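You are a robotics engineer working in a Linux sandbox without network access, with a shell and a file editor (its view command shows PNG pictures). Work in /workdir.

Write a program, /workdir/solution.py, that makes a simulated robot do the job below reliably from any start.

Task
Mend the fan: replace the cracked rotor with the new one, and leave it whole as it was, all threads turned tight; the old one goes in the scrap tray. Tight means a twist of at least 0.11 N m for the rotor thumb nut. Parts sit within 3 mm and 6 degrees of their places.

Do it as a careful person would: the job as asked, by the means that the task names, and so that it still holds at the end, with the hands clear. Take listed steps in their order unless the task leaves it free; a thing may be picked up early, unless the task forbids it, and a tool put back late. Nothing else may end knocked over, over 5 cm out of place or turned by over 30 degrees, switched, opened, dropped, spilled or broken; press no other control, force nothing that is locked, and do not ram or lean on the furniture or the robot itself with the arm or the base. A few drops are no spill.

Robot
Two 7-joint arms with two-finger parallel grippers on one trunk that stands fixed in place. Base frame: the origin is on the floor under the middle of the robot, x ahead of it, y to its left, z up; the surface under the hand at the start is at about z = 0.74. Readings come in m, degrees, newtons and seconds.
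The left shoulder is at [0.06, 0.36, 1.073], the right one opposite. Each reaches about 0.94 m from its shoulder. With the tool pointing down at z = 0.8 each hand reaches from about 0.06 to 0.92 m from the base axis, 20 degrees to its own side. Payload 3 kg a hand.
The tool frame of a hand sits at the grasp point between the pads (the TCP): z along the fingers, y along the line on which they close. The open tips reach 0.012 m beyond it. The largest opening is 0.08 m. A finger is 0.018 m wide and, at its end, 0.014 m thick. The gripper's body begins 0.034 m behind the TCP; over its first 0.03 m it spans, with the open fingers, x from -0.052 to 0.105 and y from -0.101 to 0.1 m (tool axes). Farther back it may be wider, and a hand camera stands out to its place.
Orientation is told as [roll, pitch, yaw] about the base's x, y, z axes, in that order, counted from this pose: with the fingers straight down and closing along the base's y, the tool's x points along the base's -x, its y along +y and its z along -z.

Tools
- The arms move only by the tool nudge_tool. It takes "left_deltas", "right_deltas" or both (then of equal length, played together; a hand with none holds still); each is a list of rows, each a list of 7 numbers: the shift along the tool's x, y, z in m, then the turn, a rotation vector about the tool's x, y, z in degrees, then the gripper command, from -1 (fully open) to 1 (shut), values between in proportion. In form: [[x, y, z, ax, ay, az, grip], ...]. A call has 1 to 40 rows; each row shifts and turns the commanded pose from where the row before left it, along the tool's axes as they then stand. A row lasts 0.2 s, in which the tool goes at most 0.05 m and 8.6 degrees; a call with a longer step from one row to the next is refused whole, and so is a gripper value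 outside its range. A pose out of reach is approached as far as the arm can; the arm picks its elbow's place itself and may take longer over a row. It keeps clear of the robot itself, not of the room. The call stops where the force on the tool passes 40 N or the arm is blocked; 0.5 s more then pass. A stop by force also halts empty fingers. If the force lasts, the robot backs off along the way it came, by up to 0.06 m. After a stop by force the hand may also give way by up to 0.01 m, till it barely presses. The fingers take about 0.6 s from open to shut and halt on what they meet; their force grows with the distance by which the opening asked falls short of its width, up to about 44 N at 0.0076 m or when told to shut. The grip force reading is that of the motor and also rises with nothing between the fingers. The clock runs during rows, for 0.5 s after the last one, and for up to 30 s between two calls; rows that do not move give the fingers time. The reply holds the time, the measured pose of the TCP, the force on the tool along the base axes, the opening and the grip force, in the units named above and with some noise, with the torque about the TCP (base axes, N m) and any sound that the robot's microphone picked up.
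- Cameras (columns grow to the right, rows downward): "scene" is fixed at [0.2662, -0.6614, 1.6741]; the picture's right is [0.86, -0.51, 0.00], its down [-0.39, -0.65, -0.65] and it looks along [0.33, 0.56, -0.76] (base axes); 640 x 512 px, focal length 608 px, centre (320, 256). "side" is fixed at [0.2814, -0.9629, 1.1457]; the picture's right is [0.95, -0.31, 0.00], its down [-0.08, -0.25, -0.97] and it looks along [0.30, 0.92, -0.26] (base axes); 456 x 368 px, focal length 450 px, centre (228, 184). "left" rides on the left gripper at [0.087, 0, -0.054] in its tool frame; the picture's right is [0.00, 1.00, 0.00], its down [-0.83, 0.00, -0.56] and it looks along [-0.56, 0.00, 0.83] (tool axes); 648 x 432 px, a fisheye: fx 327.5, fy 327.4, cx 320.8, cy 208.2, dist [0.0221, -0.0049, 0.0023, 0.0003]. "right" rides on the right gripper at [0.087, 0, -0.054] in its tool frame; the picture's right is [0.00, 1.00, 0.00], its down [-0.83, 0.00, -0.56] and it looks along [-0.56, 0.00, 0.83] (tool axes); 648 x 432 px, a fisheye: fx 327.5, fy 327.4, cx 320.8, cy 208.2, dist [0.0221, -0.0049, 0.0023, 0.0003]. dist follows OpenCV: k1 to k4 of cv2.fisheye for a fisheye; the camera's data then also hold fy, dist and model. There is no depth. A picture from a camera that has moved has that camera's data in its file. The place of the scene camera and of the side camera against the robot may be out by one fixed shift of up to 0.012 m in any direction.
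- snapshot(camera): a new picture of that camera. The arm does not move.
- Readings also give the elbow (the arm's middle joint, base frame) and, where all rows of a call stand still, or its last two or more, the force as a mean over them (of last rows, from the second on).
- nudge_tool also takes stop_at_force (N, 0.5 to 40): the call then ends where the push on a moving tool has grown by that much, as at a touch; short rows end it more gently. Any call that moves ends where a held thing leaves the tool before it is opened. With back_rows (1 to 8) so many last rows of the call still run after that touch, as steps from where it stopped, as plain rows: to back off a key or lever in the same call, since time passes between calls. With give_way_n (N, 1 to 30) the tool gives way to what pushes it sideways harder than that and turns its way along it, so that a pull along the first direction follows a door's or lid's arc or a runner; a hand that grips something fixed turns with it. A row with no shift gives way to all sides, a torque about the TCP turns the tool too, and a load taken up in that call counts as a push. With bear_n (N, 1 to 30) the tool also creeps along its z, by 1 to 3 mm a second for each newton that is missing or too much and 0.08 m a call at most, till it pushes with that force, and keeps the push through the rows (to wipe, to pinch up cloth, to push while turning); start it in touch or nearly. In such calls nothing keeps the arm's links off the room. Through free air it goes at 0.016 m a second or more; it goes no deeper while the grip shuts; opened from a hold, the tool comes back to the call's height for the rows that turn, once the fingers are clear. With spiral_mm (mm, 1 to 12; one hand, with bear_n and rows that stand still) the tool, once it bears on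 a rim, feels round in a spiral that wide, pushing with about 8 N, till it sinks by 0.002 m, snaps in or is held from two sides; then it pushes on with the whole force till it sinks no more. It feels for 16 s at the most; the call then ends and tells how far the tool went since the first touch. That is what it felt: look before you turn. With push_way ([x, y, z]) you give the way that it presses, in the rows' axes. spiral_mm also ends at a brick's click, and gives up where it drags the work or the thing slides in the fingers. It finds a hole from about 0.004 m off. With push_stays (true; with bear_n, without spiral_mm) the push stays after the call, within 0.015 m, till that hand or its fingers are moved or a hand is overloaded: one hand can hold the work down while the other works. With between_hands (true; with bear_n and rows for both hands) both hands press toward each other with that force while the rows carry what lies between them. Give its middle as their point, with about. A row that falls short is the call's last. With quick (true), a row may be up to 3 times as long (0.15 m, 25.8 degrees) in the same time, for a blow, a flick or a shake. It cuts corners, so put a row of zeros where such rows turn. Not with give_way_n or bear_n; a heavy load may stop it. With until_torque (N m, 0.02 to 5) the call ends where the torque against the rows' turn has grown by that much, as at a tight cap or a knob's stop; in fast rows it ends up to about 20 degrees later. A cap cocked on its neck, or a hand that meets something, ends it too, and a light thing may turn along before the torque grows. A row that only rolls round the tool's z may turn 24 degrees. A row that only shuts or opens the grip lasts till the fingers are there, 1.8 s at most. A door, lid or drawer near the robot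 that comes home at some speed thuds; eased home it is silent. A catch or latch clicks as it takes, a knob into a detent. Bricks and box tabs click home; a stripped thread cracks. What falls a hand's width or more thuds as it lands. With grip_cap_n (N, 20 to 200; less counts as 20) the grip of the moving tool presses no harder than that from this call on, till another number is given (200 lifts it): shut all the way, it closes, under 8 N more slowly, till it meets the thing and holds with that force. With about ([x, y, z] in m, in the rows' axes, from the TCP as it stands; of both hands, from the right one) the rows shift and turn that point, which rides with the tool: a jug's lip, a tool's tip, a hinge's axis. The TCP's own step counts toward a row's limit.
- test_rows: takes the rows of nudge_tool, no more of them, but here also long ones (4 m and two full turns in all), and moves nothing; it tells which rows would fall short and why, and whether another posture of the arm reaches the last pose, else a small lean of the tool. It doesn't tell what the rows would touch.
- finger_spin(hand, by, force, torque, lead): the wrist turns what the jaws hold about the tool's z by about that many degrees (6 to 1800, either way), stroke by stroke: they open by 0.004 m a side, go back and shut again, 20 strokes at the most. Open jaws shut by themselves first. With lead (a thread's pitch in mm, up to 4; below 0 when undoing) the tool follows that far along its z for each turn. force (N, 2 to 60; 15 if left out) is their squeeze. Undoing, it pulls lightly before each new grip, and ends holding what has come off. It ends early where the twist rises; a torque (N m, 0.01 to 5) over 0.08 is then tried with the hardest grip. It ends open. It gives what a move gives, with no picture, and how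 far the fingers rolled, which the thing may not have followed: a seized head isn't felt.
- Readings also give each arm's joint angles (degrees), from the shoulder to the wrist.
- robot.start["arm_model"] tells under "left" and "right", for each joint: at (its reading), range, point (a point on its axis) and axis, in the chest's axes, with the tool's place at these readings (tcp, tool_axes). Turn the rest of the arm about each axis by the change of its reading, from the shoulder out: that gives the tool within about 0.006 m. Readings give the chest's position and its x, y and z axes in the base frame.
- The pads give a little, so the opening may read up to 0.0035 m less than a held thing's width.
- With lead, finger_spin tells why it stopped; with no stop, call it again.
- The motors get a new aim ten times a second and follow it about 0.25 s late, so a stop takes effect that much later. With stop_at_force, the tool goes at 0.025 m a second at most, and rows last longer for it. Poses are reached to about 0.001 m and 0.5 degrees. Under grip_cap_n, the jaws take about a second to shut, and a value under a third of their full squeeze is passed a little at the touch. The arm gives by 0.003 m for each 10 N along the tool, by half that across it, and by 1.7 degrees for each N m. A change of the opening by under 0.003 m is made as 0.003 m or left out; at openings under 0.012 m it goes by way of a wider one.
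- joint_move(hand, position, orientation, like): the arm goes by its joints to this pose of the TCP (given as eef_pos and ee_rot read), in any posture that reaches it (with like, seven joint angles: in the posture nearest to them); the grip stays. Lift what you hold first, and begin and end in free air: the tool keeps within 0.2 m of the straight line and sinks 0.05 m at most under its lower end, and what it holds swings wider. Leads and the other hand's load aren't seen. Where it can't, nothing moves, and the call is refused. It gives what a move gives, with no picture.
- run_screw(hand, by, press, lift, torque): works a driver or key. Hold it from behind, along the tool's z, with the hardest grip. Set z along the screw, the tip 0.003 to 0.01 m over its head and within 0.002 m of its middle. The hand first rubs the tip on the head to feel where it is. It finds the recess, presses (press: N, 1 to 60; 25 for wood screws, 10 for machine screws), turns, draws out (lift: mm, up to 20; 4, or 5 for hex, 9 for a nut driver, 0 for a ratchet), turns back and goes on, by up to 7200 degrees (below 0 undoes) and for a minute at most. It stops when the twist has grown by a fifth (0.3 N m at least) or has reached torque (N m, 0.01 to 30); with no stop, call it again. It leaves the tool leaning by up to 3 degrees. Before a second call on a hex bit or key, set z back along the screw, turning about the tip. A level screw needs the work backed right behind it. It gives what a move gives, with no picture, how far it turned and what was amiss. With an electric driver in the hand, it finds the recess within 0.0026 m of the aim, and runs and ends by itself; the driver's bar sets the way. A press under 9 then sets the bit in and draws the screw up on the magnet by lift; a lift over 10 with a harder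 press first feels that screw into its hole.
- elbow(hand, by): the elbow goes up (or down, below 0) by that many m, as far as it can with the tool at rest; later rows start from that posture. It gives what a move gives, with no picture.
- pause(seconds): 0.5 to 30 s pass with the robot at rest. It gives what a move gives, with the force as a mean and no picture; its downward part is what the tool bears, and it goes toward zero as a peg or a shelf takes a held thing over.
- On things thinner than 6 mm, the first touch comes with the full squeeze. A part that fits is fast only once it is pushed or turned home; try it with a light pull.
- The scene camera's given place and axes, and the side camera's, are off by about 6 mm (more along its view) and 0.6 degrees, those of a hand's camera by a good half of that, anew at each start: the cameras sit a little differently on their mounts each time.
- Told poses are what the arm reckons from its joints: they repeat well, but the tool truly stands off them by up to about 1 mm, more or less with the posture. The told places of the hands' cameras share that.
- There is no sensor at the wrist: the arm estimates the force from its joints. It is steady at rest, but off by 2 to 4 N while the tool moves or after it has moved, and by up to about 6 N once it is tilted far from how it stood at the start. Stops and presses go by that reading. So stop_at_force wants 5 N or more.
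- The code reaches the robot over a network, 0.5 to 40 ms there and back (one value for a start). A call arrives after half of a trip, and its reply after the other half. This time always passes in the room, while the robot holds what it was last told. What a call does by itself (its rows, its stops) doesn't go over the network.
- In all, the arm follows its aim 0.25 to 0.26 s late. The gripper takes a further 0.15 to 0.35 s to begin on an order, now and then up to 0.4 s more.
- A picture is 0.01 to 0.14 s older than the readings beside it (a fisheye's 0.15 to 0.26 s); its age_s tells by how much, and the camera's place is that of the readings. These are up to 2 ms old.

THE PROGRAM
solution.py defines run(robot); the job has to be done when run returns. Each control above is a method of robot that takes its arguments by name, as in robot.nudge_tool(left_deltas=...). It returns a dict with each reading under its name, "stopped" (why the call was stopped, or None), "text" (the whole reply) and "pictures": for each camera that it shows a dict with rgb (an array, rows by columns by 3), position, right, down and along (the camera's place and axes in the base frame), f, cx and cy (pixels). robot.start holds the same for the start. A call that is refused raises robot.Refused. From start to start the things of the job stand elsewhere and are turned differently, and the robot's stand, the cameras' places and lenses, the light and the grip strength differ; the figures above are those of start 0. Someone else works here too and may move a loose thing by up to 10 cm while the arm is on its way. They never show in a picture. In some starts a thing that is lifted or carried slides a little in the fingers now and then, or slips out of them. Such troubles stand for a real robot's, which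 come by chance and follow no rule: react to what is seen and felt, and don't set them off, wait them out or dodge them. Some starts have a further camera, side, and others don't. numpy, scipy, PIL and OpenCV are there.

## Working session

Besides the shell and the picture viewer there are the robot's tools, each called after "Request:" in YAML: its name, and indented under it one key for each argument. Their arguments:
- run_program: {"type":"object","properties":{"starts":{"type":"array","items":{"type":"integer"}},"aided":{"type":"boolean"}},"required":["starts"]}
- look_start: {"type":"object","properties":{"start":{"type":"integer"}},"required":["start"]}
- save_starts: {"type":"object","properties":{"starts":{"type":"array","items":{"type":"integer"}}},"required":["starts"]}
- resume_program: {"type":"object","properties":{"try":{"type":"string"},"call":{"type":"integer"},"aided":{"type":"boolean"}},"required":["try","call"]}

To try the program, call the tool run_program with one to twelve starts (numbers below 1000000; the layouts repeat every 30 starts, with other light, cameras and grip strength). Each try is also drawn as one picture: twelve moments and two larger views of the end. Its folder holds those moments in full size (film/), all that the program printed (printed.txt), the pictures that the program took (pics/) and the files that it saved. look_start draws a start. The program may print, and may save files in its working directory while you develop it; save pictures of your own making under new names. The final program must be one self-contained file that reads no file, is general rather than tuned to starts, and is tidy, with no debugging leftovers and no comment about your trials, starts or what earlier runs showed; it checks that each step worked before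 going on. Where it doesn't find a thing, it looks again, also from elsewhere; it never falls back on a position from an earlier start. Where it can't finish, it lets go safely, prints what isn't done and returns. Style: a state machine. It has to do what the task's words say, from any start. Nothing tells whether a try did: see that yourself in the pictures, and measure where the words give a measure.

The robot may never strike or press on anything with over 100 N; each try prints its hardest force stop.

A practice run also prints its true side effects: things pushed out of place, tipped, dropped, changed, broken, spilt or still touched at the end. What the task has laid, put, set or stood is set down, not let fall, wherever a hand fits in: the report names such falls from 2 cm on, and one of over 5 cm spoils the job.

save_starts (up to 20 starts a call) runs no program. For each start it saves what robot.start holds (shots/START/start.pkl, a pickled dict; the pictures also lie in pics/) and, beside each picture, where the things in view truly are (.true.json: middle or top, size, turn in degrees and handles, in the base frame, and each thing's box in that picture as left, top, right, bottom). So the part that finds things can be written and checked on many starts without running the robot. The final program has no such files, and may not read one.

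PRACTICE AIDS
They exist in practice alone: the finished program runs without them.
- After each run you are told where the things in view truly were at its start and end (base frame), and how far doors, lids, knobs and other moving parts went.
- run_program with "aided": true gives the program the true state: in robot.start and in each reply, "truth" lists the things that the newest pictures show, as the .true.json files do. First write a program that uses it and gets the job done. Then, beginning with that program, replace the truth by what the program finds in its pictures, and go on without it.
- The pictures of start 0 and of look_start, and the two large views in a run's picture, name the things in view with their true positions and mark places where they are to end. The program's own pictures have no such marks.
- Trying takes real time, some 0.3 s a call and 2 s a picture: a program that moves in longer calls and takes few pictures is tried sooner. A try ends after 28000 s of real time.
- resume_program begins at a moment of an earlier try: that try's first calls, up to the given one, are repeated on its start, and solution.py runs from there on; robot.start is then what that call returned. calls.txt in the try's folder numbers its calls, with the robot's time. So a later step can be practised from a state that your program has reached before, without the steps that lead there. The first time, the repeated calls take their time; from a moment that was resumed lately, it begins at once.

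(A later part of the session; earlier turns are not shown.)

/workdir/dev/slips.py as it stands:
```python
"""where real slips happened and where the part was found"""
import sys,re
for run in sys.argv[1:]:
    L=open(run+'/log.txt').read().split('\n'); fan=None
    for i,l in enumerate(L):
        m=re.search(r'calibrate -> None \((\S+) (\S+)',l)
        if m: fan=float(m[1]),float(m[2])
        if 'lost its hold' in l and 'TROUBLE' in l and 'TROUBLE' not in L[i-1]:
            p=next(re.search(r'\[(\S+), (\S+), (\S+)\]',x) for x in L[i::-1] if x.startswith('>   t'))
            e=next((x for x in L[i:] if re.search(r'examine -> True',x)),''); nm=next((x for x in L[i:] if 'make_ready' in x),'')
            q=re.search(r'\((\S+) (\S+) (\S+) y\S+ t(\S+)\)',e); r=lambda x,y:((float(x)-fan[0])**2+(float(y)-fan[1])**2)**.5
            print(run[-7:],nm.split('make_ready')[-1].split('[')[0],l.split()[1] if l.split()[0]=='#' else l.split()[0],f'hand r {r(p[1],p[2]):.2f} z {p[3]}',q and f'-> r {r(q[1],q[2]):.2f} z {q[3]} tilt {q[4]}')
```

Request:
run_program:
  starts: [28,29,4,6,8,12,15,22]
  aided: true

```text
start 28: the program ran to its end; ended at 396 s after 256 calls; force stops 0; side effects: none; picture: runs/043_start28/film.png
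truly, at the start (base frame, m): new rotor middle [0.733, 0.352, 0.757], turned 145.0 degrees; fan guard middle [0.76, 0.0, 0.912], turned -90.0 degrees; rotor thumb nut middle [0.76, 0.0, 0.904], turned -90.0 degrees; guard clip middle [0.76, 0.118, 0.897], turned -90.0 degrees; guard clip middle [0.76, -0.118, 0.897], turned -90.0 degrees; cracked rotor middle [0.76, -0.006, 0.877], turned -90.0 degrees; tfan scrap top [0.734, -0.315, 0.744], turned -92.0 degrees; table fan middle [0.76, 0.0, 0.823], turned -90.0 degrees
truly, at the end (base frame, m): new rotor middle [0.733, 0.352, 0.757], turned 145.0 degrees; fan guard middle [0.576, 0.202, 0.771], turned -123.0 degrees; rotor thumb nut middle [0.761, 0.0, 0.904], turned -90.0 degrees; guard clip middle [0.568, 0.241, 0.75], turned -76.0 degrees; guard clip middle [0.671, -0.531, 0.75], turned -56.0 degrees; cracked rotor middle [0.761, -0.006, 0.877], turned -90.0 degrees; tfan scrap top [0.734, -0.315, 0.744], turned -92.0 degrees; scrap tray middle [0.734, -0.315, 0.751], turned -92.0 degrees
DROP guard at r 0.12 z 0.99 -> [0.576, 0.202, 0.771] r 0.27 tilt 175
Trouble trying to lift the guard off: the left hand has lost its hold.
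Trouble trying to put things in order: there is no way to get at the guard.
Trouble trying to put things in order: there is no way to get at the guard.
Trouble trying to put things in order: there is no way to get at the guard.
Trouble trying to put things in order: there is no way to get at the guard.
Trouble trying to put things in order: there is no way to get at the guard.
Trouble trying to put things in order: there is no way to get at the guard.
Trouble trying to put things in order: there is no way to get at the guard.
Trouble trying to put things in order: there is no way to get at the guard.
Not done: lift the guard off; undo the thumb nut; lay the cracked rotor in the scrap tray; put the new rotor on; screw the thumb nut on; tighten the thumb nut; put the guard on; push the clips on; check the work.
calls 256 pics 62 t 396.5 cpu 72

start 29: the program ran to its end; ended at 1419 s after 720 calls; force stops 0; side effects: none; picture: runs/043_start29/film.png
truly, at the start (base frame, m): new rotor middle [0.853, 0.271, 0.757], turned -3.0 degrees; fan guard middle [0.66, 0.0, 0.912], turned -90.0 degrees; rotor thumb nut middle [0.66, 0.0, 0.904], turned -90.0 degrees; guard clip middle [0.66, 0.118, 0.897], turned -90.0 degrees; guard clip middle [0.66, -0.118, 0.897], turned -90.0 degrees; cracked rotor middle [0.66, -0.006, 0.877], turned -90.0 degrees; tfan scrap top [0.654, -0.298, 0.744], turned -95.0 degrees; scrap tray middle [0.654, -0.298, 0.751], turned -95.0 degrees
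truly, at the end (base frame, m): new rotor middle [0.668, 0.002, 0.877], turned 27.0 degrees; fan guard middle [0.662, 0.0, 0.912], turned -93.0 degrees; rotor thumb nut middle [0.662, -0.001, 0.904], turned 171.0 degrees; guard clip middle [0.667, 0.117, 0.897], turned -93.0 degrees; guard clip middle [0.656, -0.118, 0.897], turned -94.0 degrees; cracked rotor middle [0.654, -0.305, 0.761], turned -89.0 degrees; tfan scrap top [0.654, -0.298, 0.744], turned -95.0 degrees; scrap tray middle [0.654, -0.298, 0.751], turned -95.0 degrees
DROP thumb nut at r 0.00 z 0.93 -> [0.66, 0.0, 0.912] r 0.00 tilt 0
Trouble trying to undo the thumb nut: the left hand has lost its hold.
DROP thumb nut at r 0.00 z 0.94 -> [0.66, 0.0, 0.912] r 0.00 tilt 0
Trouble trying to undo the thumb nut: the left hand has lost its hold.
DROP thumb nut at r 0.00 z 0.94 -> [0.66, 0.0, 0.912] r 0.00 tilt 0
Trouble trying to undo the thumb nut: the left hand has lost its hold.
DROP thumb nut at r 0.28 z 0.78 -> [0.563, 0.254, 0.75] r 0.27 tilt 0
Trouble trying to screw the thumb nut on: the left hand has lost its hold.
DROP left clip at r 0.24 z 0.83 -> [0.67, 0.241, 0.75] r 0.24 tilt 0
Trouble trying to push the clips on: the left hand has lost its hold.
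The fan is mended.
calls 720 pics 164 t 1418.5 cpu 83

start 4: the program ran to its end; ended at 2381 s after 1283 calls; force stops 0; side effects: none; picture: runs/043_start4/film.png
truly, at the start (base frame, m): new rotor middle [0.484, 0.344, 0.757], turned 115.0 degrees; fan guard middle [0.46, 0.05, 0.912], turned -90.0 degrees; rotor thumb nut middle [0.46, 0.05, 0.904], turned -90.0 degrees; guard clip middle [0.46, 0.168, 0.897], turned -90.0 degrees; guard clip middle [0.46, -0.068, 0.897], turned -90.0 degrees; cracked rotor middle [0.46, 0.044, 0.877], turned -90.0 degrees; tfan scrap top [0.52, -0.287, 0.744], turned -89.0 degrees; table fan middle [0.46, 0.05, 0.823], turned -90.0 degrees; leaflet middle [0.769, -0.251, 0.873], turned -99.0 degrees
truly, at the end (base frame, m): new rotor middle [0.454, 0.053, 0.877], turned 147.0 degrees; fan guard middle [0.46, 0.05, 0.912], turned -93.0 degrees; rotor thumb nut middle [0.46, 0.05, 0.904], turned -115.0 degrees; guard clip middle [0.651, 0.26, 0.75], turned -91.0 degrees; guard clip middle [0.223, -0.383, 0.75], turned -178.0 degrees; cracked rotor middle [0.521, -0.294, 0.761], turned -90.0 degrees; tfan scrap top [0.52, -0.287, 0.744], turned -89.0 degrees; scrap tray middle [0.52, -0.287, 0.751], turned -89.0 degrees; leaflet middle [0.769, -0.251, 0.873], turned -99.0 degrees
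DROP right clip at r 0.15 z 0.93 -> [0.458, -0.117, 0.75] r 0.17 tilt 0
Trouble trying to pull the clips off: the right hand has lost its hold.
DROP new rotor at r 0.29 z 0.91 -> [0.474, 0.355, 0.757] r 0.30 tilt 0
Trouble trying to put the new rotor on: the left hand has lost its hold.
DROP right clip at r 0.12 z 0.96 -> [0.651, 0.26, 0.75] r 0.28 tilt 0
Trouble trying to push the clips on: the right hand has lost its hold.
Trouble trying to put things in order: the right clip is not to be seen.
Trouble trying to put things in order: the right clip is not to be seen.
Trouble trying to put things in order: the right clip is not to be seen.
Trouble trying to put things in order: the right clip is not to be seen.
Trouble trying to put things in order: the right clip is not to be seen.
Trouble trying to put things in order: the right clip is not to be seen.
Trouble trying to put things in order: the right clip is not to be seen.
Trouble trying to put things in order: the right clip is not to be seen.
Not done: push the clips on; check the work.
calls 1283 pics 333 t 2381.1 cpu 288

start 6: the program ran to its end; ended at 1962 s after 1003 calls; force stops 0; side effects: none; picture: runs/043_start6/film.png
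truly, at the start (base frame, m): new rotor middle [0.659, 0.387, 0.757], turned -171.0 degrees; fan guard middle [0.51, 0.1, 0.912], turned -90.0 degrees; rotor thumb nut middle [0.51, 0.1, 0.904], turned -90.0 degrees; guard clip middle [0.51, 0.218, 0.897], turned -90.0 degrees; guard clip middle [0.51, -0.018, 0.897], turned -90.0 degrees; cracked rotor middle [0.51, 0.094, 0.877], turned -90.0 degrees; tfan scrap top [0.461, -0.164, 0.744], turned -81.0 degrees; leaflet middle [0.814, -0.173, 0.873], turned -94.0 degrees; table fan middle [0.51, 0.1, 0.823], turned -90.0 degrees; scrap tray middle [0.461, -0.164, 0.751], turned -81.0 degrees
truly, at the end (base frame, m): new rotor middle [0.688, 0.384, 0.757], turned -164.0 degrees; fan guard middle [0.505, 0.361, 0.769], turned -78.0 degrees; rotor thumb nut middle [0.526, 0.168, 0.863], turned -45.0 degrees; guard clip middle [0.49, 0.35, 0.75], turned -89.0 degrees; guard clip middle [0.59, -0.361, 0.75], turned -120.0 degrees; cracked rotor middle [0.513, 0.096, 0.877], turned -66.0 degrees; tfan scrap top [0.461, -0.164, 0.744], turned -81.0 degrees; scrap tray middle [0.461, -0.164, 0.751], turned -81.0 degrees; leaflet middle [0.814, -0.173, 0.873], turned -94.0 degrees
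DROP guard at r 0.14 z 0.99 -> [0.496, 0.25, 0.851] r 0.15 tilt 44
Trouble trying to lift the guard off: the left hand has lost its hold.
DROP guard at r 0.28 z 1.06 -> [0.505, 0.361, 0.769] r 0.26 tilt 0
Trouble trying to put things in order: the left hand has lost its hold.
DROP thumb nut at r 0.06 z 0.95 -> [0.525, 0.165, 0.863] r 0.07 tilt 39
Trouble trying to undo the thumb nut: the left hand has lost its hold.
Trouble trying to put things in order: the thumb nut can't be stood up.
Trouble trying to put things in order: the thumb nut can't be stood up.
Trouble trying to put things in order: the left hand fell short.
Trouble trying to put things in order: the left hand fell short.
Trouble trying to put things in order: the left hand fell short.
Trouble trying to put things in order: the left hand fell short.
Trouble trying to put things in order: the left hand fell short.
Trouble trying to put things in order: the left hand fell short.
Not done: undo the thumb nut; lay the cracked rotor in the scrap tray; put the new rotor on; screw the thumb nut on; tighten the thumb nut; put the guard on; push the clips on; check the work.
calls 1003 pics 255 t 1962.1 cpu 343

start 8: the program ran to its end; ended at 1300 s after 695 calls; force stops 0; side effects: none; picture: runs/043_start8/film.png
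truly, at the start (base frame, m): new rotor middle [0.494, 0.391, 0.757], turned -11.0 degrees; fan guard middle [0.46, 0.1, 0.912], turned -90.0 degrees; rotor thumb nut middle [0.46, 0.1, 0.904], turned -90.0 degrees; guard clip middle [0.46, 0.218, 0.897], turned -90.0 degrees; guard clip middle [0.46, -0.018, 0.897], turned -90.0 degrees; cracked rotor middle [0.46, 0.094, 0.877], turned -90.0 degrees; tfan scrap top [0.513, -0.212, 0.744], turned -110.0 degrees; leaflet middle [0.765, -0.108, 0.873], turned -88.0 degrees; table fan middle [0.46, 0.1, 0.823], turned -90.0 degrees
truly, at the end (base frame, m): new rotor middle [0.467, 0.104, 0.877], turned 29.0 degrees; fan guard middle [0.461, 0.102, 0.912], turned -92.0 degrees; rotor thumb nut middle [0.461, 0.101, 0.904], turned -72.0 degrees; guard clip middle [0.464, 0.219, 0.897], turned -76.0 degrees; guard clip middle [0.458, -0.017, 0.897], turned -93.0 degrees; cracked rotor middle [0.514, -0.219, 0.761], turned -90.0 degrees; tfan scrap top [0.513, -0.212, 0.744], turned -110.0 degrees; scrap tray middle [0.513, -0.212, 0.751], turned -110.0 degrees
DROP thumb nut at r 0.00 z 0.93 -> [0.461, 0.1, 0.912] r 0.00 tilt 0
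Trouble trying to undo the thumb nut: the left hand has lost its hold.
DROP guard at r 0.31 z 0.81 -> [0.688, 0.309, 0.769] r 0.31 tilt 0
Trouble trying to put the guard on: the left hand has lost its hold.
DROP left clip at r 0.12 z 0.92 -> [0.464, 0.218, 0.899] r 0.12 tilt 0
Trouble trying to push the clips on: the left hand has lost its hold.
The fan is mended.
calls 695 pics 154 t 1300.3 cpu 94

start 12: the program ran to its end; ended at 1124 s after 576 calls; force stops 0; side effects: none; picture: runs/043_start12/film.png
truly, at the start (base frame, m): new rotor middle [0.549, 0.297, 0.757], turned 127.0 degrees; fan guard middle [0.51, 0.0, 0.912], turned -90.0 degrees; rotor thumb nut middle [0.51, 0.0, 0.904], turned -90.0 degrees; guard clip middle [0.51, 0.118, 0.897], turned -90.0 degrees; guard clip middle [0.51, -0.118, 0.897], turned -90.0 degrees; cracked rotor middle [0.51, -0.006, 0.877], turned -90.0 degrees; tfan scrap top [0.422, -0.33, 0.744], turned -53.0 degrees; leaflet middle [0.775, -0.33, 0.873], turned -87.0 degrees; scrap tray middle [0.422, -0.33, 0.751], turned -53.0 degrees; table fan middle [0.51, 0.0, 0.823], turned -90.0 degrees
truly, at the end (base frame, m): new rotor middle [0.505, 0.003, 0.877], turned 148.0 degrees; fan guard middle [0.51, 0.0, 0.912], turned -92.0 degrees; rotor thumb nut middle [0.511, 0.0, 0.904], turned -70.0 degrees; guard clip middle [0.515, 0.118, 0.897], turned -92.0 degrees; guard clip middle [0.507, -0.118, 0.897], turned -93.0 degrees; cracked rotor middle [0.422, -0.337, 0.761], turned -89.0 degrees; tfan scrap top [0.422, -0.33, 0.744], turned -53.0 degrees; scrap tray middle [0.422, -0.33, 0.751], turned -53.0 degrees; leaflet middle [0.775, -0.33, 0.873], turned -87.0 degrees
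DROP thumb nut at r 0.00 z 0.94 -> [0.51, 0.0, 0.912] r 0.00 tilt 0
Trouble trying to undo the thumb nut: the left hand has lost its hold.
The fan is mended.
calls 576 pics 129 t 1123.9 cpu 62

start 15: the program ran to its end; ended at 907 s after 499 calls; force stops 0; side effects: none; picture: runs/043_start15/film.png
truly, at the start (base frame, m): new rotor middle [0.585, 0.27, 0.757], turned 105.0 degrees; fan guard middle [0.51, -0.1, 0.912], turned -90.0 degrees; rotor thumb nut middle [0.51, -0.1, 0.904], turned -90.0 degrees; guard clip middle [0.51, 0.018, 0.897], turned -90.0 degrees; guard clip middle [0.51, -0.218, 0.897], turned -90.0 degrees; cracked rotor middle [0.51, -0.106, 0.877], turned -90.0 degrees; tfan scrap top [0.554, -0.357, 0.744], turned -83.0 degrees; scrap tray middle [0.554, -0.357, 0.751], turned -83.0 degrees; table fan middle [0.51, -0.1, 0.823], turned -90.0 degrees; leaflet middle [0.801, -0.337, 0.873], turned -95.0 degrees
truly, at the end (base frame, m): new rotor middle [0.587, 0.285, 0.757], turned 86.0 degrees; fan guard middle [0.604, 0.107, 0.769], turned -18.0 degrees; rotor thumb nut middle [0.511, -0.1, 0.904], turned -89.0 degrees; guard clip middle [0.451, 0.18, 0.75], turned -90.0 degrees; guard clip middle [0.591, -0.57, 0.75], turned -121.0 degrees; cracked rotor middle [0.511, -0.107, 0.877], turned -90.0 degrees; tfan scrap top [0.554, -0.357, 0.744], turned -83.0 degrees; scrap tray middle [0.554, -0.357, 0.751], turned -83.0 degrees; leaflet middle [0.801, -0.337, 0.873], turned -95.0 degrees
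DROP guard at r 0.09 z 0.99 -> [0.604, 0.107, 0.769] r 0.23 tilt 179
Trouble trying to lift the guard off: the left hand has lost its hold.
Trouble trying to put things in order: the guard is not to be seen.
Trouble trying to put things in order: there is no way to get at the guard.
Trouble trying to put things in order: there is no way to get at the guard.
Trouble trying to put things in order: there is no way to get at the guard.
Trouble trying to put things in order: there is no way to get at the guard.
Trouble trying to put things in order: there is no way to get at the guard.
Trouble trying to put things in order: the guard is not to be seen.
Trouble trying to put things in order: there is no way to get at the guard.
Not done: lift the guard off; undo the thumb nut; lay the cracked rotor in the scrap tray; put the new rotor on; screw the thumb nut on; tighten the thumb nut; put the guard on; push the clips on; check the work.
calls 499 pics 140 t 907.1 cpu 244

start 22: the program ran to its end; ended at 1425 s after 868 calls; force stops 0; side effects: none; picture: runs/043_start22/film.png
truly, at the start (base frame, m): new rotor middle [0.647, 0.33, 0.757], turned 132.0 degrees; fan guard middle [0.61, 0.05, 0.912], turned -90.0 degrees; rotor thumb nut middle [0.61, 0.05, 0.904], turned -90.0 degrees; guard clip middle [0.61, 0.168, 0.897], turned -90.0 degrees; guard clip middle [0.61, -0.068, 0.897], turned -90.0 degrees; cracked rotor middle [0.61, 0.043, 0.877], turned -90.0 degrees; tfan scrap top [0.546, -0.273, 0.744], turned -96.0 degrees; table fan middle [0.61, 0.05, 0.823], turned -90.0 degrees; scrap tray middle [0.546, -0.273, 0.751], turned -96.0 degrees
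truly, at the end (base frame, m): new rotor middle [0.585, 0.309, 0.757], turned -172.0 degrees; fan guard middle [0.559, 0.559, 0.769], turned -89.0 degrees; rotor thumb nut middle [0.69, 0.47, 0.75], turned 94.0 degrees; guard clip middle [0.48, 0.288, 0.75], turned -90.0 degrees; guard clip middle [0.67, -0.49, 0.75], turned -89.0 degrees; cracked rotor middle [0.547, -0.281, 0.761], turned -90.0 degrees; tfan scrap top [0.546, -0.273, 0.744], turned -96.0 degrees; scrap tray middle [0.546, -0.273, 0.751], turned -96.0 degrees
DROP left clip at r 0.12 z 0.91 -> [0.611, 0.168, 0.897] r 0.12 tilt 0
Trouble trying to pull the clips off: the left hand has lost its hold.
DROP thumb nut at r 0.00 z 0.93 -> [0.613, 0.056, 0.912] r 0.00 tilt 0
Trouble trying to undo the thumb nut: the left hand has lost its hold.
DROP thumb nut at r 0.00 z 0.93 -> [0.613, 0.056, 0.912] r 0.00 tilt 0
Trouble trying to undo the thumb nut: the left hand has lost its hold.
DROP cracked rotor at r 0.31 z 0.97 -> [0.551, -0.266, 0.761] r 0.33 tilt 0
Trouble trying to lay the cracked rotor in the scrap tray: the right hand has lost its hold.
DROP new rotor at r 0.11 z 0.96 -> [0.745, 0.193, 0.769] r 0.19 tilt 171
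Trouble trying to put the new rotor on: the left hand has lost its hold.
Trouble trying to put things in order: the new rotor can't be set down.
Trouble trying to put things in order: the new rotor can't be set down.
Trouble trying to put things in order: the new rotor can't be set down.
Trouble trying to put things in order: the new rotor can't be set down.
Trouble trying to put things in order: the new rotor can't be set down.
Trouble trying to put things in order: the new rotor can't be set down.
Trouble trying to put things in order: the new rotor can't be set down.
Trouble trying to put things in order: the new rotor can't be set down.
Trouble trying to take the hands away: the new rotor can't be set down.
Not done: put the new rotor on; screw the thumb nut on; tighten the thumb nut; put the guard on; push the clips on; check the work.
calls 868 pics 212 t 1424.7 cpu 142
```

```bash
cd /workdir/runs; sed -n '/DROP thumb nut/,$p' 043_start6/log.txt | grep -E "choose_grasp .* ->|pick_up ->|make_room|examine ->|^! .*reach,|^#[a-z].*TROUBLE" | awk '!/examine/ || n++%6==0' | cut -c1-150 | head -34; cd ../dev; python slips.py 2>/dev/null | tail -5 | cut -c1-160
```

```text
#undo_nut TROUBLE the left hand has lost its hold 
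#   examine -> True (0.5193 0.1649 0.8549 y74.1 t37.9) err 0.4 -1.0 11.9 truetilt 39 sup 0.81 pic59
#  choose_grasp thumb nut -> [left (0.5271 0.1637 0.8655 y171.7 t0.0)]   pic62
#  pick_up -> False  sup 0.37 pic63
#  choose_grasp thumb nut -> [left (0.5274 0.1639 0.8649 y-9.8 t20.0)]   pic66
#  pick_up -> False  sup 0.80 pic67
#  choose_grasp thumb nut -> [left (0.5272 0.1640 0.8654 y172.5 t32.0)]   pic70
#  pick_up -> False  sup 0.25 pic71
#  choose_grasp thumb nut -> [left (0.5271 0.1639 0.8656 y-11.0 t45.0)]   pic74
! 325 left hand out of reach, approached as far as the arm can: row 1
#  pick_up -> False  sup 0.70 pic75
#  choose_grasp thumb nut -> [left (0.5270 0.1638 0.8652 y-9.2 t32.0)]   pic78
#  pick_up -> False  sup 0.67 pic79
#   examine -> True (0.5188 0.1658 0.8553 y41.5 t41.5) err 0.3 -0.2 13.3 truetilt 40 sup 0.92 pic82
#  choose_grasp thumb nut -> [left (0.5273 0.1644 0.8658 y170.8 t45.0)]   pic82
#  pick_up -> False  sup 0.88 pic83
#  choose_grasp thumb nut -> [left (0.5282 0.1652 0.8696 y-99.6 t0.0)]   pic86
#  pick_up -> False  sup 0.83 pic87
#  choose_grasp thumb nut -> [left (0.5284 0.1652 0.8698 y-101.4 t32.0)]   pic90
#  pick_up -> False  sup 0.60 pic91
#recover TROUBLE the thumb nut can't be stood up 
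#  choose_grasp thumb nut -> [left (0.5282 0.1655 0.8695 y-99.1 t45.0)]   pic94
#  pick_up -> False  sup 0.73 pic95
#  choose_grasp thumb nut -> [left (0.5272 0.1661 0.8688 y-159.4 t0.0)]   pic98
#  pick_up -> False  sup 0.60 pic99
#  choose_grasp thumb nut -> [left (0.5275 0.1665 0.8683 y-159.6 t32.0)]   pic102
#  pick_up -> False  sup 0.13 pic103
#   examine -> True (0.5200 0.1676 0.8549 y0.8 t41.6) err -0.4 -0.4 12.9 truetilt 40 sup 0.93 pic106
#  choose_grasp thumb nut -> [left (0.5286 0.1663 0.8694 y-128.4 t0.0)]   pic106
#  pick_up -> False  sup 0.72 pic107
#  choose_grasp thumb nut -> [left (0.5273 0.1666 0.8686 y-129.5 t32.0)]   pic110
#  pick_up -> False  sup 0.55 pic111
#  choose_grasp thumb nut -> [left (0.5245 0.1674 0.8696 y22.7 t0.0)]   pic114
#  pick_up -> False  sup 0.78 pic115
```

```bash
cd /workdir && ls && wc -l src/*.py && cat build.sh
```

```text
build.sh
dev
dev_old
pics
runs
shots
solution.py
src
src_base
src_final1
src_final2
src_redesign1
src_redesign2
start0
   21 src/p0_head.py
  295 src/p1_see.py
  253 src/p2_parts.py
  230 src/p3_hand.py
   70 src/p4_bench.py
  581 src/p5_skills.py
  263 src/p6_job.py
 1713 total
#!/bin/bash
# usage: build.sh [dev [extra.py]]
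cd /workdir; python - "$@" <<'PY'
import glob,sys
s='\n\n'.join(open(f).read() for f in sorted(glob.glob('src/p*.py')))
if len(sys.argv)>1: s+=open('dev/log.py').read()
for f in sys.argv[2:]: s+=open(f).read()
open('solution.py','w').write(s); compile(s,'solution.py','exec'); print(len(s.split('\n')),'lines')
PY
```

```bash
cd /workdir && cat src/p5_skills.py
```

```text
# ---------------------------------------------------------------- handling things

LOOKOUT = TALL + 0.05
NOSE_DOWN, NOSE_UP = 45, -32  # how far a hand can lean with its fingertips at the table
PITCH = 1.25  # of the nut's thread, in mm


def best_lean(held):
    """The lean of a hand in which what it holds comes nearest to standing, or else to lying flat."""
    if abs(held.R[1, 2]) > 0.4 or held.tilt < 1:
        return 0
    lean = lean_of(held)
    goal = 0 if NOSE_UP - 28 < -lean < NOSE_DOWN + 28 else math.copysign(90, lean)
    return np.clip(goal - lean, NOSE_UP, NOSE_DOWN)


def tilt_left(held):
    return (leaning([0, 0, 0], 0, best_lean(held)) * held).tilt


def alike(a, b):
    return gap(a.p, b.p) < 0.01 and Rotation.from_matrix(a.R.T @ b.R).magnitude() < math.radians(25)


class Fitter:
    """Both hands, what they know of the things, and the moves that the steps are made of."""

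    def __init__(self, robot):
        readings = dict(robot.start)
        self.hands = [Hand(robot, name, readings) for name in ("right", "left")]
        self.fan, self.guard, self.nut, self.tray = make_fan(), make_guard(), make_nut(), make_tray()
        self.old, self.new = make_rotor("cracked rotor", "tan", True), make_rotor("new rotor", "blue", False)
        self.clips = [make_clip(hand) for hand in self.hands]
        self.parts = [*self.clips, self.guard, self.nut, self.old, self.new]
        self.bench = Bench([self.fan, self.tray, *self.parts])

    # getting about

    def other(self, hand):
        return self.hands[hand is self.hands[0]]

    @property
    def centre(self):
        """The middle of the work: at the fan, or ahead of the robot while the fan isn't found."""
        return upright(self.fan.pose.p if self.fan.pose else (0.52, 0), TABLE)

    def serves(self, hand, pose):
        """Whether a hand reaches a pose without getting in the way of the other, be that parked or at work."""
        least = 0.2 if self.other(hand).holds_fan else -0.22
        return hand.reaches(pose) and hand.side * (pose.p[1] - self.centre.p[1]) > least

    def clearance(self, hand, poses, *without, opening=None):
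        """How near an arm and its load come to anything at these poses, and straight up from the last of them."""
        hull, without = hand.hull(opening), (hand.load, *without)
        return min(self.bench.clearance(poses[-1].place(hull), without, rising=True),
                   self.bench.clearance(np.vstack([pose.place(hull) for pose in poses]), without),
                   self.bench.clearance(np.vstack([hand.forearm(pose) for pose in poses]), without, girth=0.055))

    def home(self, hand):
        x, y, _ = self.centre.p
        return upright((min(x, 0.5), y + 0.48 * hand.side), LOOKOUT)

    def cross(self, hand, goal):
        """Takes a hand to a pose, over whatever stands between."""
        if not hand.misses(goal, 0.003, 1):
            return
        if hand.twisted:
            hand.untwist(self.home(hand))
        start = hand.pose
        lowest = max(min(start.p[2], goal.p[2]), SAFE + hand.depth(start))
        for level in np.arange(lowest, max(lowest, LOOKOUT) + 0.01, 0.01):
            ends = [pose.at_height(max(pose.p[2], min(level, hand.ceiling(pose)))) for pose in (start, goal)]
            if self.clearance(hand, hand.way(*ends)) > 0.015:
                break
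        for pose in ends:
            if hand.misses(pose, 0.003, 1):
                hand.move(pose)
        hand.raise_elbow()
        if hand.misses(goal, 0.003, 1):
            hand.move(goal)

    def park(self, hand):
        """Takes a hand out of the way, unless it holds something."""
        if hand.opening:
            self.cross(hand, self.home(hand))

    def travel(self, hand, goal):
        self.park(self.other(hand))
        self.cross(hand, goal)

    def hover(self, hand, pose):
        """From where a hand comes to a pose: along its fingers, flatter under the cage; with a load from above."""
        higher = max(0.045, SAFE + hand.depth(pose) - pose.p[2])
        if hand.load:
            return pose.raised(higher)
        back = higher * pose.R[:, 2] / max(pose.R[2, 2], 0.5)
        under = not in_cage(pose) and gap(pose.p, self.centre.p) < self.fan.radius
        return Pose(pose.p + back + under * back * [1, 1, 0], pose.R)

    # looking

    def look(self, hand, pose=None):
        if pose:
            self.travel(hand, pose)
        view = hand.look()
        self.bench.learn(view)
        return view

    def tour(self, hands, stops=4):
        """Pictures from high over the table, one place after another."""
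        for hand in hands:
            for x, y, yaw in ((-0.1, 0.22, 0), (-0.03, 0.48, -90), (0, 0.18, -160), (0.1, 0.3, -30))[:stops]:
                pose = self.centre * upright((x, y * hand.side), LOOKOUT - TABLE, yaw * hand.side)
                if hand.reaches(pose):
                    yield self.look(hand, pose)

    def anywhere(self, view, part, level=TABLE):
        """Places all over the table at which a picture shows a part, each with its share of the outline."""
        guesses = sightings(view, part, self.centre.at_height(level), 0.75)
        fits = [fit_resting(part.shape, guess, [view]) for guess in guesses if self.may_be(part, guess.p)]
        return [(pose, support) for pose, support in fits if support > (0.3 if part.period else 0.25)]

    def nearby(self, view, part, around):
        """Where a picture shows a part that stands at a pose or has been moved from there, if it does."""
        stayed, support = fit_resting(part.shape, around, [view])
        moved = [fit_resting(part.shape, guess, [view]) for guess in sightings(view, part, around, 0.12)[:2]]
        pose, support = best([(stayed, support + 0.05)] + moved)
        return pose if support > part.least + 0.05 else None

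    def confirm(self, view, part, within):
        """Measures a part anew, if a picture shows it this near to where it is thought to be."""
        shape, least = (KNOB, 0.15) if part is self.guard else (part.shape, part.least)
        pose, support = fit_resting(shape, part.pose, [view])
        if support < least or gap(pose.p, part.pose.p) > within:
            return False
        part.pose = pose
        return True

    def fan_as_it_is(self):
        if not self.guard.seated:
            return self.fan
        clips = [piece for clip in self.clips if clip.seated for piece in placed(clip.shape, clip.seat)]
        return replace(self.fan, shape=self.guard.shape + clips)

    def place_fan(self, pose):
        for part in self.parts:
            if part.seated:
                part.pose = pose * (self.fan.pose.inverse() * part.pose if part.pose else part.seat)
        self.fan.pose = pose

    def fan_stays(self, view):
        """Measures the fan anew and tells whether it stands where it stood."""
        before = self.fan.pose
        pose = self.nearby(view, self.fan_as_it_is(), before)
        if pose:
            self.place_fan(pose)
        return pose is not None and gap(pose.p, before.p) < 0.01

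    def find_fan(self):
        """Sweeps the table from near to far, since the fingers hide much of what lies ahead of a hand."""
        for y, hand, x in itertools.product((0.15, 0.35, 0), self.hands[::-1], (0.45, 0.58, 0.7)):
            view = self.look(hand, upright((x, y * hand.side), LOOKOUT))
            pose, _ = best(self.anywhere(view, self.fan_as_it_is(), RIM))
            if pose:
                self.place_fan(pose)
                self.bench.account_for(self.fan)
                return
        raise Trouble("the fan is not to be seen")

    def see_fan(self, hand):
        """Goes over the fan with an empty hand and measures it."""
        for attempt in range(4):
            view = self.look(hand, self.fan.pose.raised(0.105 if self.guard.seated else 0.075))
            if self.fan_stays(view):
                return view
            if attempt == 1:
                self.find_fan()
        raise Trouble("the fan can't be measured")

    def calibrate(self, hand):
        """Learns how a camera sits on its mount from the knob and the clips, seen from four sides."""
        self.see_fan(hand)
        views = [self.look(hand, self.fan.pose * upright((0, 0), 0.105, yaw * hand.side)) for yaw in (45, 0, -50, -120)]
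        shape = [piece for piece in self.fan_as_it_is().shape if piece.colour != "pale"]
        pose, support = fit(shape, self.fan.pose, views, (0.01, 0.01, 0), (0, 0, 5), reach=16, learn=True)
        if support < 0.5:
            hand.camera.mount = Pose([0, 0, 0])
            raise Trouble(f"the {hand.name} camera's pictures of the fan disagree")
        hand.camera.doubt *= 0
        self.place_fan(pose)

    def viewpoints(self, hand, part, around):
        """Up to three poses, well apart, from which a hand's camera has a free view of a place."""
        target = around.place(part.middle)
        see_through = [part, self.fan] if in_cage(around) else [part]
        heights = 0.12 + 0.6 * part.radius + np.array([0, 0.06, 0.12, 0.18])
        poses = []
        for height, yaw in itertools.product(heights, sorted(range(-180, 180, 30), key=abs)):
            pose = upright(target, around.p[2] + height, around.yaw + yaw) * Pose([-0.05, 0, 0])
            sight = np.linspace(pose.place([-0.087, 0, 0.054]), target + [0, 0, 0.03], 20)
            if (len(poses) < 3 and all(abs(wrap(pose.yaw - other.yaw)) > 45 for other in poses)
                    and self.serves(hand, pose) and self.clearance(hand, [pose]) > 0.02
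                    and self.bench.clearance(sight, see_through) > -0.003):
                poses.append(pose)
        return poses

    def may_be(self, part, places):
        """Whether places lie over the table and apart from the part's twin."""
        twins = [twin for twin in self.clips if part in self.clips and twin is not part]
        apart = [np.linalg.norm(places - twin.pose.place(twin.middle), axis=-1) > 0.016 for twin in twins]
        return np.all([self.bench.bears(places), *apart], 0)

    def make_out(self, part, views, around):
        """The pose in which pictures show a part, however it lies, if they do."""
        if part is self.tray:
            return self.nearby(views[0], part, around)
        guesses = sightings(views[0], part, around.at_height(TABLE), 0.12)[:2] + [self.fan.pose * part.seat]
        guesses += hunches(part, views, around, partial(self.may_be, part))
        fits = [fit_fallen(part, guess, views) for guess in guesses]
        if part is self.guard:
            fits = [(pose, support) for pose, support in fits if fit_resting(KNOB, pose, views)[1] > 0.4]
        pose, support = best((pose, support) for pose, support in fits if self.may_be(part, pose.place(part.middle)))
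        return part.turned_toward(pose, around.yaw) if support > part.least + 0.12 else None

    def examine(self, part, around):
        """Looks closely at a place from several sides and tells whether the part is about there."""
        around = upright(around.place(part.middle), CAGE if in_cage(around) else TABLE, around.yaw)
        choices = [(hand, self.viewpoints(hand, part, around)) for hand in (part.hand, self.other(part.hand))]
        hand, poses = max(choices, key=lambda choice: min(len(choice[1]), 2))
        views = [self.look(hand, pose) for pose in poses[:1 if part is self.tray else 3]]
        pose = views and self.make_out(part, views, around)
        if pose:
            part.seated = self.on_shaft(part, pose)
            part.pose = (self.fan.pose * part.seat).at_height(pose.p[2]) if part.seated and not part.period else pose
        return bool(pose)

    def on_shaft(self, part, pose):
        """Whether a part at this pose is on its shaft or pin, if not quite home."""
        off = part.seat and (self.fan.pose * part.seat).inverse() * pose
        return bool(off and math.hypot(*off.p[:2]) < 0.008 and abs(off.p[2]) < part.entry + 0.006 and off.tilt < 12)

    def likely_places(self, part):
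        """Where to look for a thing: where it was, under that, on the fan, all over the table, and round the fan."""
        if part.pose:
            yield from (part.pose, part.pose.at_height(TABLE))
        yield self.fan.pose
        for view in self.tour((part.hand, self.other(part.hand))):
            yield from (guess for guess, _ in self.anywhere(view, part))
        yield from (self.centre * Pose(place) for place in circle(0.17, count=4))

    def locate(self, part):
        for around in self.likely_places(part):
            if self.examine(part, around) and (gap(around.p, part.pose.p) < 0.04 or self.examine(part, part.pose)):
                return
        raise Trouble(f"the {part.name} is not to be seen")

    def regard(self, hand):
        """Looks how the load sits between the fingers."""
        view = self.look(hand)
        hand.held = hand.pose.inverse() * fit_held(hand.load, hand.pose, hand.held, view)[0]
        return view

    # taking

    def straddle(self, hand, part, pose):
        """Brings the open jaws round a part; backs off and tells so if the part isn't there."""
        offset = part.pose.inverse() * pose
        hand.opening = part.opening
        hover = self.hover(hand, pose)
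        if not self.confirm(self.look(hand, hover), part, 0.012):
            return False
        before = math.inf
        while pose.p[2] + 0.003 < hand.pose.p[2] < before - 0.002:  # the force reading may stop it in free air
            before = hand.pose.p[2]
            hand.feel(part.pose * offset)
        short = hand.pose.p[2] - pose.p[2]
        half_hidden = part.caged or not (part.seated or part.period)
        if short < (0.008 if half_hidden else 0.003) and (self.confirm(self.look(hand), part, 0.004) or half_hidden):
            if short < 0.003:
                hand.settle((part.pose * offset).at_height(hand.pose.p[2]))
            return True
        hand.move(hover, 0.015)
        return False

    def grasp(self, hand, part, pose):
        """Shuts a hand on a part and tells whether it has it."""
        if not self.straddle(hand, part, pose):
            return False
        hand.jaws(0)
        askew = abs(pose.R[:, 1] @ part.pose.R[:, 2]) > 0.4
        if abs(hand.width - part.width) < 0.004 or askew and hand.width > 0.015:
            self.confirm(self.look(hand), part, 0.008)
            return True
        hand.jaws(part.opening)
        hand.move(self.hover(hand, pose), 0.015)
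        return False

    def pick_up(self, hand, part, pose):
        """Grips a loose part and draws it back the way that the hand came, and out from under the fan's cage."""
        if not self.grasp(hand, part, pose):
            return False
        back = self.hover(hand, hand.pose)
        hand.take(part)
        hand.move(back, 0.015)
        under = self.fan.radius + part.radius - gap(back.p, self.centre.p)
        if under > 0 and not part.caged:
            hand.move(Pose(back.p + under * unit((back.p - self.centre.p) * [1, 1, 0]), back.R), 0.015)
        return True

    def square_grasp(self, part, pose, margin):
        """How a part's own hand takes it squarely, if it stands free on the bare table at this pose."""
        if pose.tilt > 1 or pose.p[2] > TABLE + 0.001 or gap(pose.p, self.tray.pose.p) < TRAY_HALF:
            return None
        yaws = sorted((wrap(yaw) for yaw in range(0, 360, part.period or 15)), key=abs)
        grasps = (pose * upright((0, 0), part.grasp, yaw) for yaw in yaws)
        return next((grasp for grasp in grasps if self.gets_at(part.hand, part, grasp, margin)), None)

    def side_grasps(self, part, pose):
        """Ways to take a part by its sides however it lies, first those from which the hand turns it best upright."""
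        lies = 10 < pose.tilt < 170
        yaws = pose.heading + np.arange(0, 360, 180 if lies else 30)
        if part.period:
            place = pose.place([0, 0, part.grasp])
            return [leaning(place, yaw, lean_of(upright((0, 0), 0, -yaw) * pose) + lean)
                    for lean in (0, NOSE_UP, -NOSE_UP) for yaw in yaws]
        place = pose.place(part.middle) + [*0.003 * pose.R[:2, 2], 0.003]
        place[2] = max(place[2], pose.place(part.shape[0].points)[:, 2].min() + 0.0157)
        grasps = [leaning(place, yaw, lean).raised(higher)
                  for higher in (0, 0.006 * in_cage(pose)) for lean in (0, 20, NOSE_UP, NOSE_DOWN) for yaw in yaws]
        return sorted(grasps, key=lambda grasp: round(tilt_left(grasp.inverse() * pose) / 15))

    def gets_at(self, hand, part, pose, margin, *without):
        """Whether an open hand can come down on a part, or go up from it, in this pose."""
        hover = self.hover(hand, pose)
        way = [pose, Pose((pose.p + hover.p) / 2, pose.R), hover]
        return (self.serves(hand, pose) and hand.reaches(hover)
                and pose.p[2] - hand.depth(pose, part.opening) > TABLE - 0.001
                and self.clearance(hand, way, part, *without, opening=part.opening) > margin
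                and (pose.tilt < 10 or hand.can_go(hover, pose)))

    def choose_grasp(self, part, *without):
        """A hand and a pose, unlike those tried, in which to get hold of a part; in a tight spot askew."""
        sides = self.side_grasps(part, part.pose)
        yaws = [] if part.period else sorted(range(0, 360, 30), key=lambda yaw: abs(wrap(yaw, 90)))
        shifts = ((0, 0.004 * part.caged), (0.005, 0.004), (-0.005, 0.004), (0, 0.007), (-0.005, 0.007))
        askew = [leaning(sides[0].p, sides[0].yaw + yaw, lean).raised(higher) * Pose([aside, 0, 0])
                 for aside, higher in shifts for yaw in yaws for lean in (0, NOSE_UP, NOSE_DOWN)]
        for margin, grasps in ((0.015, sides), (0.005, sides), (0, sides), (0, askew),
                               (-0.002, sides + askew), (-0.006, sides + askew), (-0.012, sides + askew)):
            for hand, grasp in itertools.product((part.hand, self.other(part.hand)), grasps):
                fresh = not any(alike(grasp, other) for other in part.tried)
                if fresh and self.gets_at(hand, part, grasp, margin, *without):
                    return hand, grasp
        return None

    def make_ready(self, part):
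        """Sees to it that a loose part stands upright where its own hand gets at it; gives the pose to take it in."""
        for _ in range(8):
            self.locate(part)
            square = self.square_grasp(part, part.pose, 0.015) or self.square_grasp(part, part.pose, 0.006)
            if square or part.seated:
                return square
            choice = self.choose_grasp(part)
            if not choice:
                self.make_room(part)
                continue
            hand, grasp = choice
            part.tried.append(grasp)
            if self.pick_up(hand, part, grasp):
                self.put_aside(hand)
        raise Trouble(f"the {part.name} can't be stood up")

    def make_room(self, part):
        """Takes away the rotor or the guard that keeps the hands from a small part."""
        for other in (self.old, self.new, self.guard):
            free = not other.seated or part is self.nut
            if free and not part.period and self.choose_grasp(part, other):
                self.locate(other)
                self.take(other)
                self.put_aside(other.hand)
                return
        part.tried.clear()
        raise Trouble(f"there is no way to get at the {part.name}")

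    def fetch(self, part):
        for _ in range(4):
            grasp = self.make_ready(part)
            if grasp and self.pick_up(part.hand, part, grasp):
                return
        raise Trouble(f"the {part.name} can't be picked up")

    def steady(self, hand):
        """Holds the fan down by the knob of its guard, leaning away to leave room for the other arm."""
        self.see_fan(hand)
        pose = self.guard.pose * leaning([0, 0, self.guard.grasp + 0.0015], -90 * hand.side, -14)
        if not self.grasp(hand, self.guard, pose):
            raise Trouble("the knob can't be gripped")
        hand.play(hand.rest(8), bear_n=24, push_way=(-hand.TOOL @ hand.pose.R[2]).tolist(), push_stays=True)

    def beside_pin(self, clip):
        """Where a hand waits, turned as it works on its clip, while the other is at the knob."""
        return self.fan.pose * clip.seat * Pose([-0.11, 0, 0.06])

    def centre_on_nut(self, hand):
        """Sets the open jaws straight round the nut and gives the nut's height over its seat."""
        hand.opening = self.nut.opening
        view = self.look(hand)
        self.fan_stays(view)
        seat = self.fan.pose * self.nut.seat
        guess = seat.at_height(hand.pose.p[2] - self.nut.grasp)
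        pose, support = best(fit(self.nut.shape, guess.raised(up), [view], (0.0003, 0.0003, 0.004))
                             for up in (-0.004, 0, 0.004))
        if support < 0.25:
            raise Trouble("the thumb nut is not on the shaft")
        self.nut.pose = seat.at_height(pose.p[2])
        hand.settle(self.nut.pose.raised(self.nut.grasp))
        return pose.p[2] - seat.p[2]

    def spin_nut(self, hand, by, **options):
        """Turns the nut stroke by stroke and gives what the robot says of it."""
        hand.load, self.nut.seated = None, True
        return hand.call("finger_spin", hand=hand.name, by=by, lead=math.copysign(PITCH, by), **options)["text"]

    def unscrew(self, hand):
        """A nut that rests at the thread's start drags the fan if it is undone there, so no call begins there."""
        for _ in range(7):
            height = self.centre_on_nut(hand)
            if height > 0.0055:
                self.spin_nut(hand, 360, torque=0.16)
            if "come off" in self.spin_nut(hand, -1440 if height > 0.0035 else -720):
                hand.jaws(0)
                self.nut.pose = hand.pose * Pose([0, 0, -self.nut.grasp])
                return
        raise Trouble("the thumb nut won't come off")

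    def take_off(self, part):
        """Takes a part off the fan. For a clip, the other hand stays on the knob."""
        hand = part.hand
        if part in self.clips:
            self.steady(self.other(hand))
            self.travel(hand, self.beside_pin(part))
        elif self.sits(part, part.pose):
            self.see_fan(hand)
        reach = self.straddle if part is self.nut else self.grasp
        if not reach(hand, part, part.pose * Pose([0, 0, part.grasp])):
            raise Trouble(f"the {part.name} can't be gripped on the fan")
        if part is self.nut:
            self.unscrew(hand)
        hand.take(part)
        self.lift_clear(hand)
        if part in self.clips:
            hand.move(self.beside_pin(part))

    def take(self, part):
        if part.seated:
            self.take_off(part)
        else:
            self.fetch(part)

    # putting

    def lower(self, hand, level):
        """Lowers a load till it meets something, and gives the height over a level at which it does."""
        for _ in range(2):
            hand.feel(hand.pose.at_height(level + hand.depth(hand.pose) - 0.005))
            if hand.pose.p[2] - hand.depth(hand.pose) < level + 0.003:
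                break
            self.regard(hand)
        return hand.pose.p[2] - hand.depth(hand.pose) - level

    def withdraw(self, hand):
        hand.let_go()
        hand.rise(0.05)

    def set_down(self, hand, level):
        """Stands the load on what lies under it, if that is at the level expected."""
        start = hand.pose
        if self.lower(hand, level) > 0.005:
            hand.move(start, 0.015)
            return False
        self.withdraw(hand)
        return True

    def free_places(self, hand, part):
        """Places to set a part down, the best first: bare, away from the fan and the edges, and in easy reach."""
        x, y = X - self.centre.p[0], Y - self.centre.p[1]
        inland = np.min([self.bench.inland, x + 0.23, 0.68 - np.abs(y)], 0)
        room = np.minimum(self.bench.room([part]), inland)
        for item, user in [(self.guard, self.guard.hand)] * self.guard.seated + [(part, hand)]:
            spare = room - item.radius
            merit = np.minimum(spare, 0.1) + 0.4 * np.minimum(inland - item.radius, 0.2)
            merit += np.minimum(0.7 * np.hypot(x, y), 0.19 + 0.2 * item.radius) - 0.1 * np.hypot(x, y)
            fit_for_it = room > item.core + 0.005
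            for arm in {user, item.hand}:
                reach = np.hypot(X - arm.shoulder[0], Y - arm.shoulder[1])
                merit -= np.maximum(np.abs(reach - 0.53) - 0.1, 0) + 0.5 * np.maximum(0.2 - arm.side * y, 0)
                fit_for_it &= reach < FARTHEST - 0.015
            cells = np.argsort(np.where(fit_for_it, -merit, np.inf), axis=None)[:fit_for_it.sum()]
            if len(cells):
                room = np.minimum(room, np.hypot(X - X.flat[cells[0]], Y - Y.flat[cells[0]]) - item.radius)
        return np.column_stack([X.flat[cells], Y.flat[cells]])[:2000:7]

    def choose_place(self, hand, spurned):
        """A pose in which to set the load down: where its own hand gets at it, or where it can be stood up next."""
        part, lean = hand.load, best_lean(hand.held)
        yaws = sorted(range(-180, 180, 15), key=abs)
        for margin, place, yaw in itertools.product((0.02, 0.008, -0.002), self.free_places(hand, part), yaws):
            pose = leaning([*place, TABLE], hand.pose.yaw + yaw, lean)
            pose = pose.raised(hand.depth(pose))
            if any(gap(place, other) < 0.08 for other in spurned) or not self.gets_at(hand, part, pose, margin):
                continue
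            left = part.on_table(pose * hand.held)
            if left.tilt < 45:
                if self.square_grasp(part, left, margin):
                    return pose
            elif any(self.gets_at(hand, part, grasp, margin + 0.015) for grasp in self.side_grasps(part, left)[:2]):
                return pose
        raise Trouble(f"there is no room for the {part.name}")

    def put_aside(self, hand):
        """Stands the load on a free part of the table."""
        spurned = []
        for _ in range(3):
            pose = self.choose_place(hand, spurned)
            self.travel(hand, self.hover(hand, pose))
            self.regard(hand)
            if self.set_down(hand, TABLE):
                return
            spurned.append(pose.p)
        raise Trouble(f"the {hand.load.name} can't be set down")

    def over_seat(self, hand, height):
        return (self.fan.pose * hand.load.seat).raised(height) * hand.held.inverse()

    def aim(self, hand):
        """Measures the load and its seat in one picture, and tells whether the fan has stayed where it was."""
        view = self.regard(hand)
        if hand.load not in self.clips:
            return self.fan_stays(view)
        pose, support = fit([tab(hand.side, -0.0045, 0.004)], self.fan.pose, [view], (0.003, 0.003, 0))
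        if support > 0.25:
            self.place_fan(pose)
        return support > 0.25

    def sits(self, part, pose, rest=0.0):
        """Whether a part at this pose is on its seat, or at this height straight over it."""
        off = (self.fan.pose * part.seat).raised(rest).inverse() * pose
        twist = wrap(off.yaw, 180) if part is self.guard else 0
        play = 0.003 if part is self.nut else 0.004
        return math.hypot(*off.p[:2]) < 0.003 and abs(off.p[2]) < play and off.tilt < 2.5 and abs(twist) < 2

    def offer(self, hand, rest=0.0):
        """Lowers the load over its shaft or pins till it rests at this height over its seat."""
        part = hand.load
        for attempt in range(7):
            self.travel(hand, self.over_seat(hand, part.entry + 0.025))
            if not self.aim(hand):
                continue
            hand.settle(self.over_seat(hand, part.entry + 0.006))
            level = (self.fan.pose * part.seat).p[2] + rest
            if self.lower(hand, level) > 0.003 and attempt % 2 and part is not self.guard:
                hand.play(hand.rest(8), bear_n=8, spiral_mm=4)
                self.lower(hand, level)
            if part is self.nut:
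                hand.wriggle()
                self.fan_stays(self.look(hand))
            self.regard(hand)
            if self.sits(part, hand.pose * hand.held, rest):
                return
            self.lift_clear(hand)
        raise Trouble(f"the {part.name} won't go on")

    def lift_clear(self, hand):
        """Draws the load straight up off its shaft or pins."""
        height = self.over_seat(hand, hand.load.entry + 0.015).p[2]
        hand.move(hand.pose.at_height(max(height, hand.pose.p[2] + 0.01)), 0.004)

    def leave_on_fan(self, hand):
        part = hand.load
        self.withdraw(hand)
        part.seated = True
```

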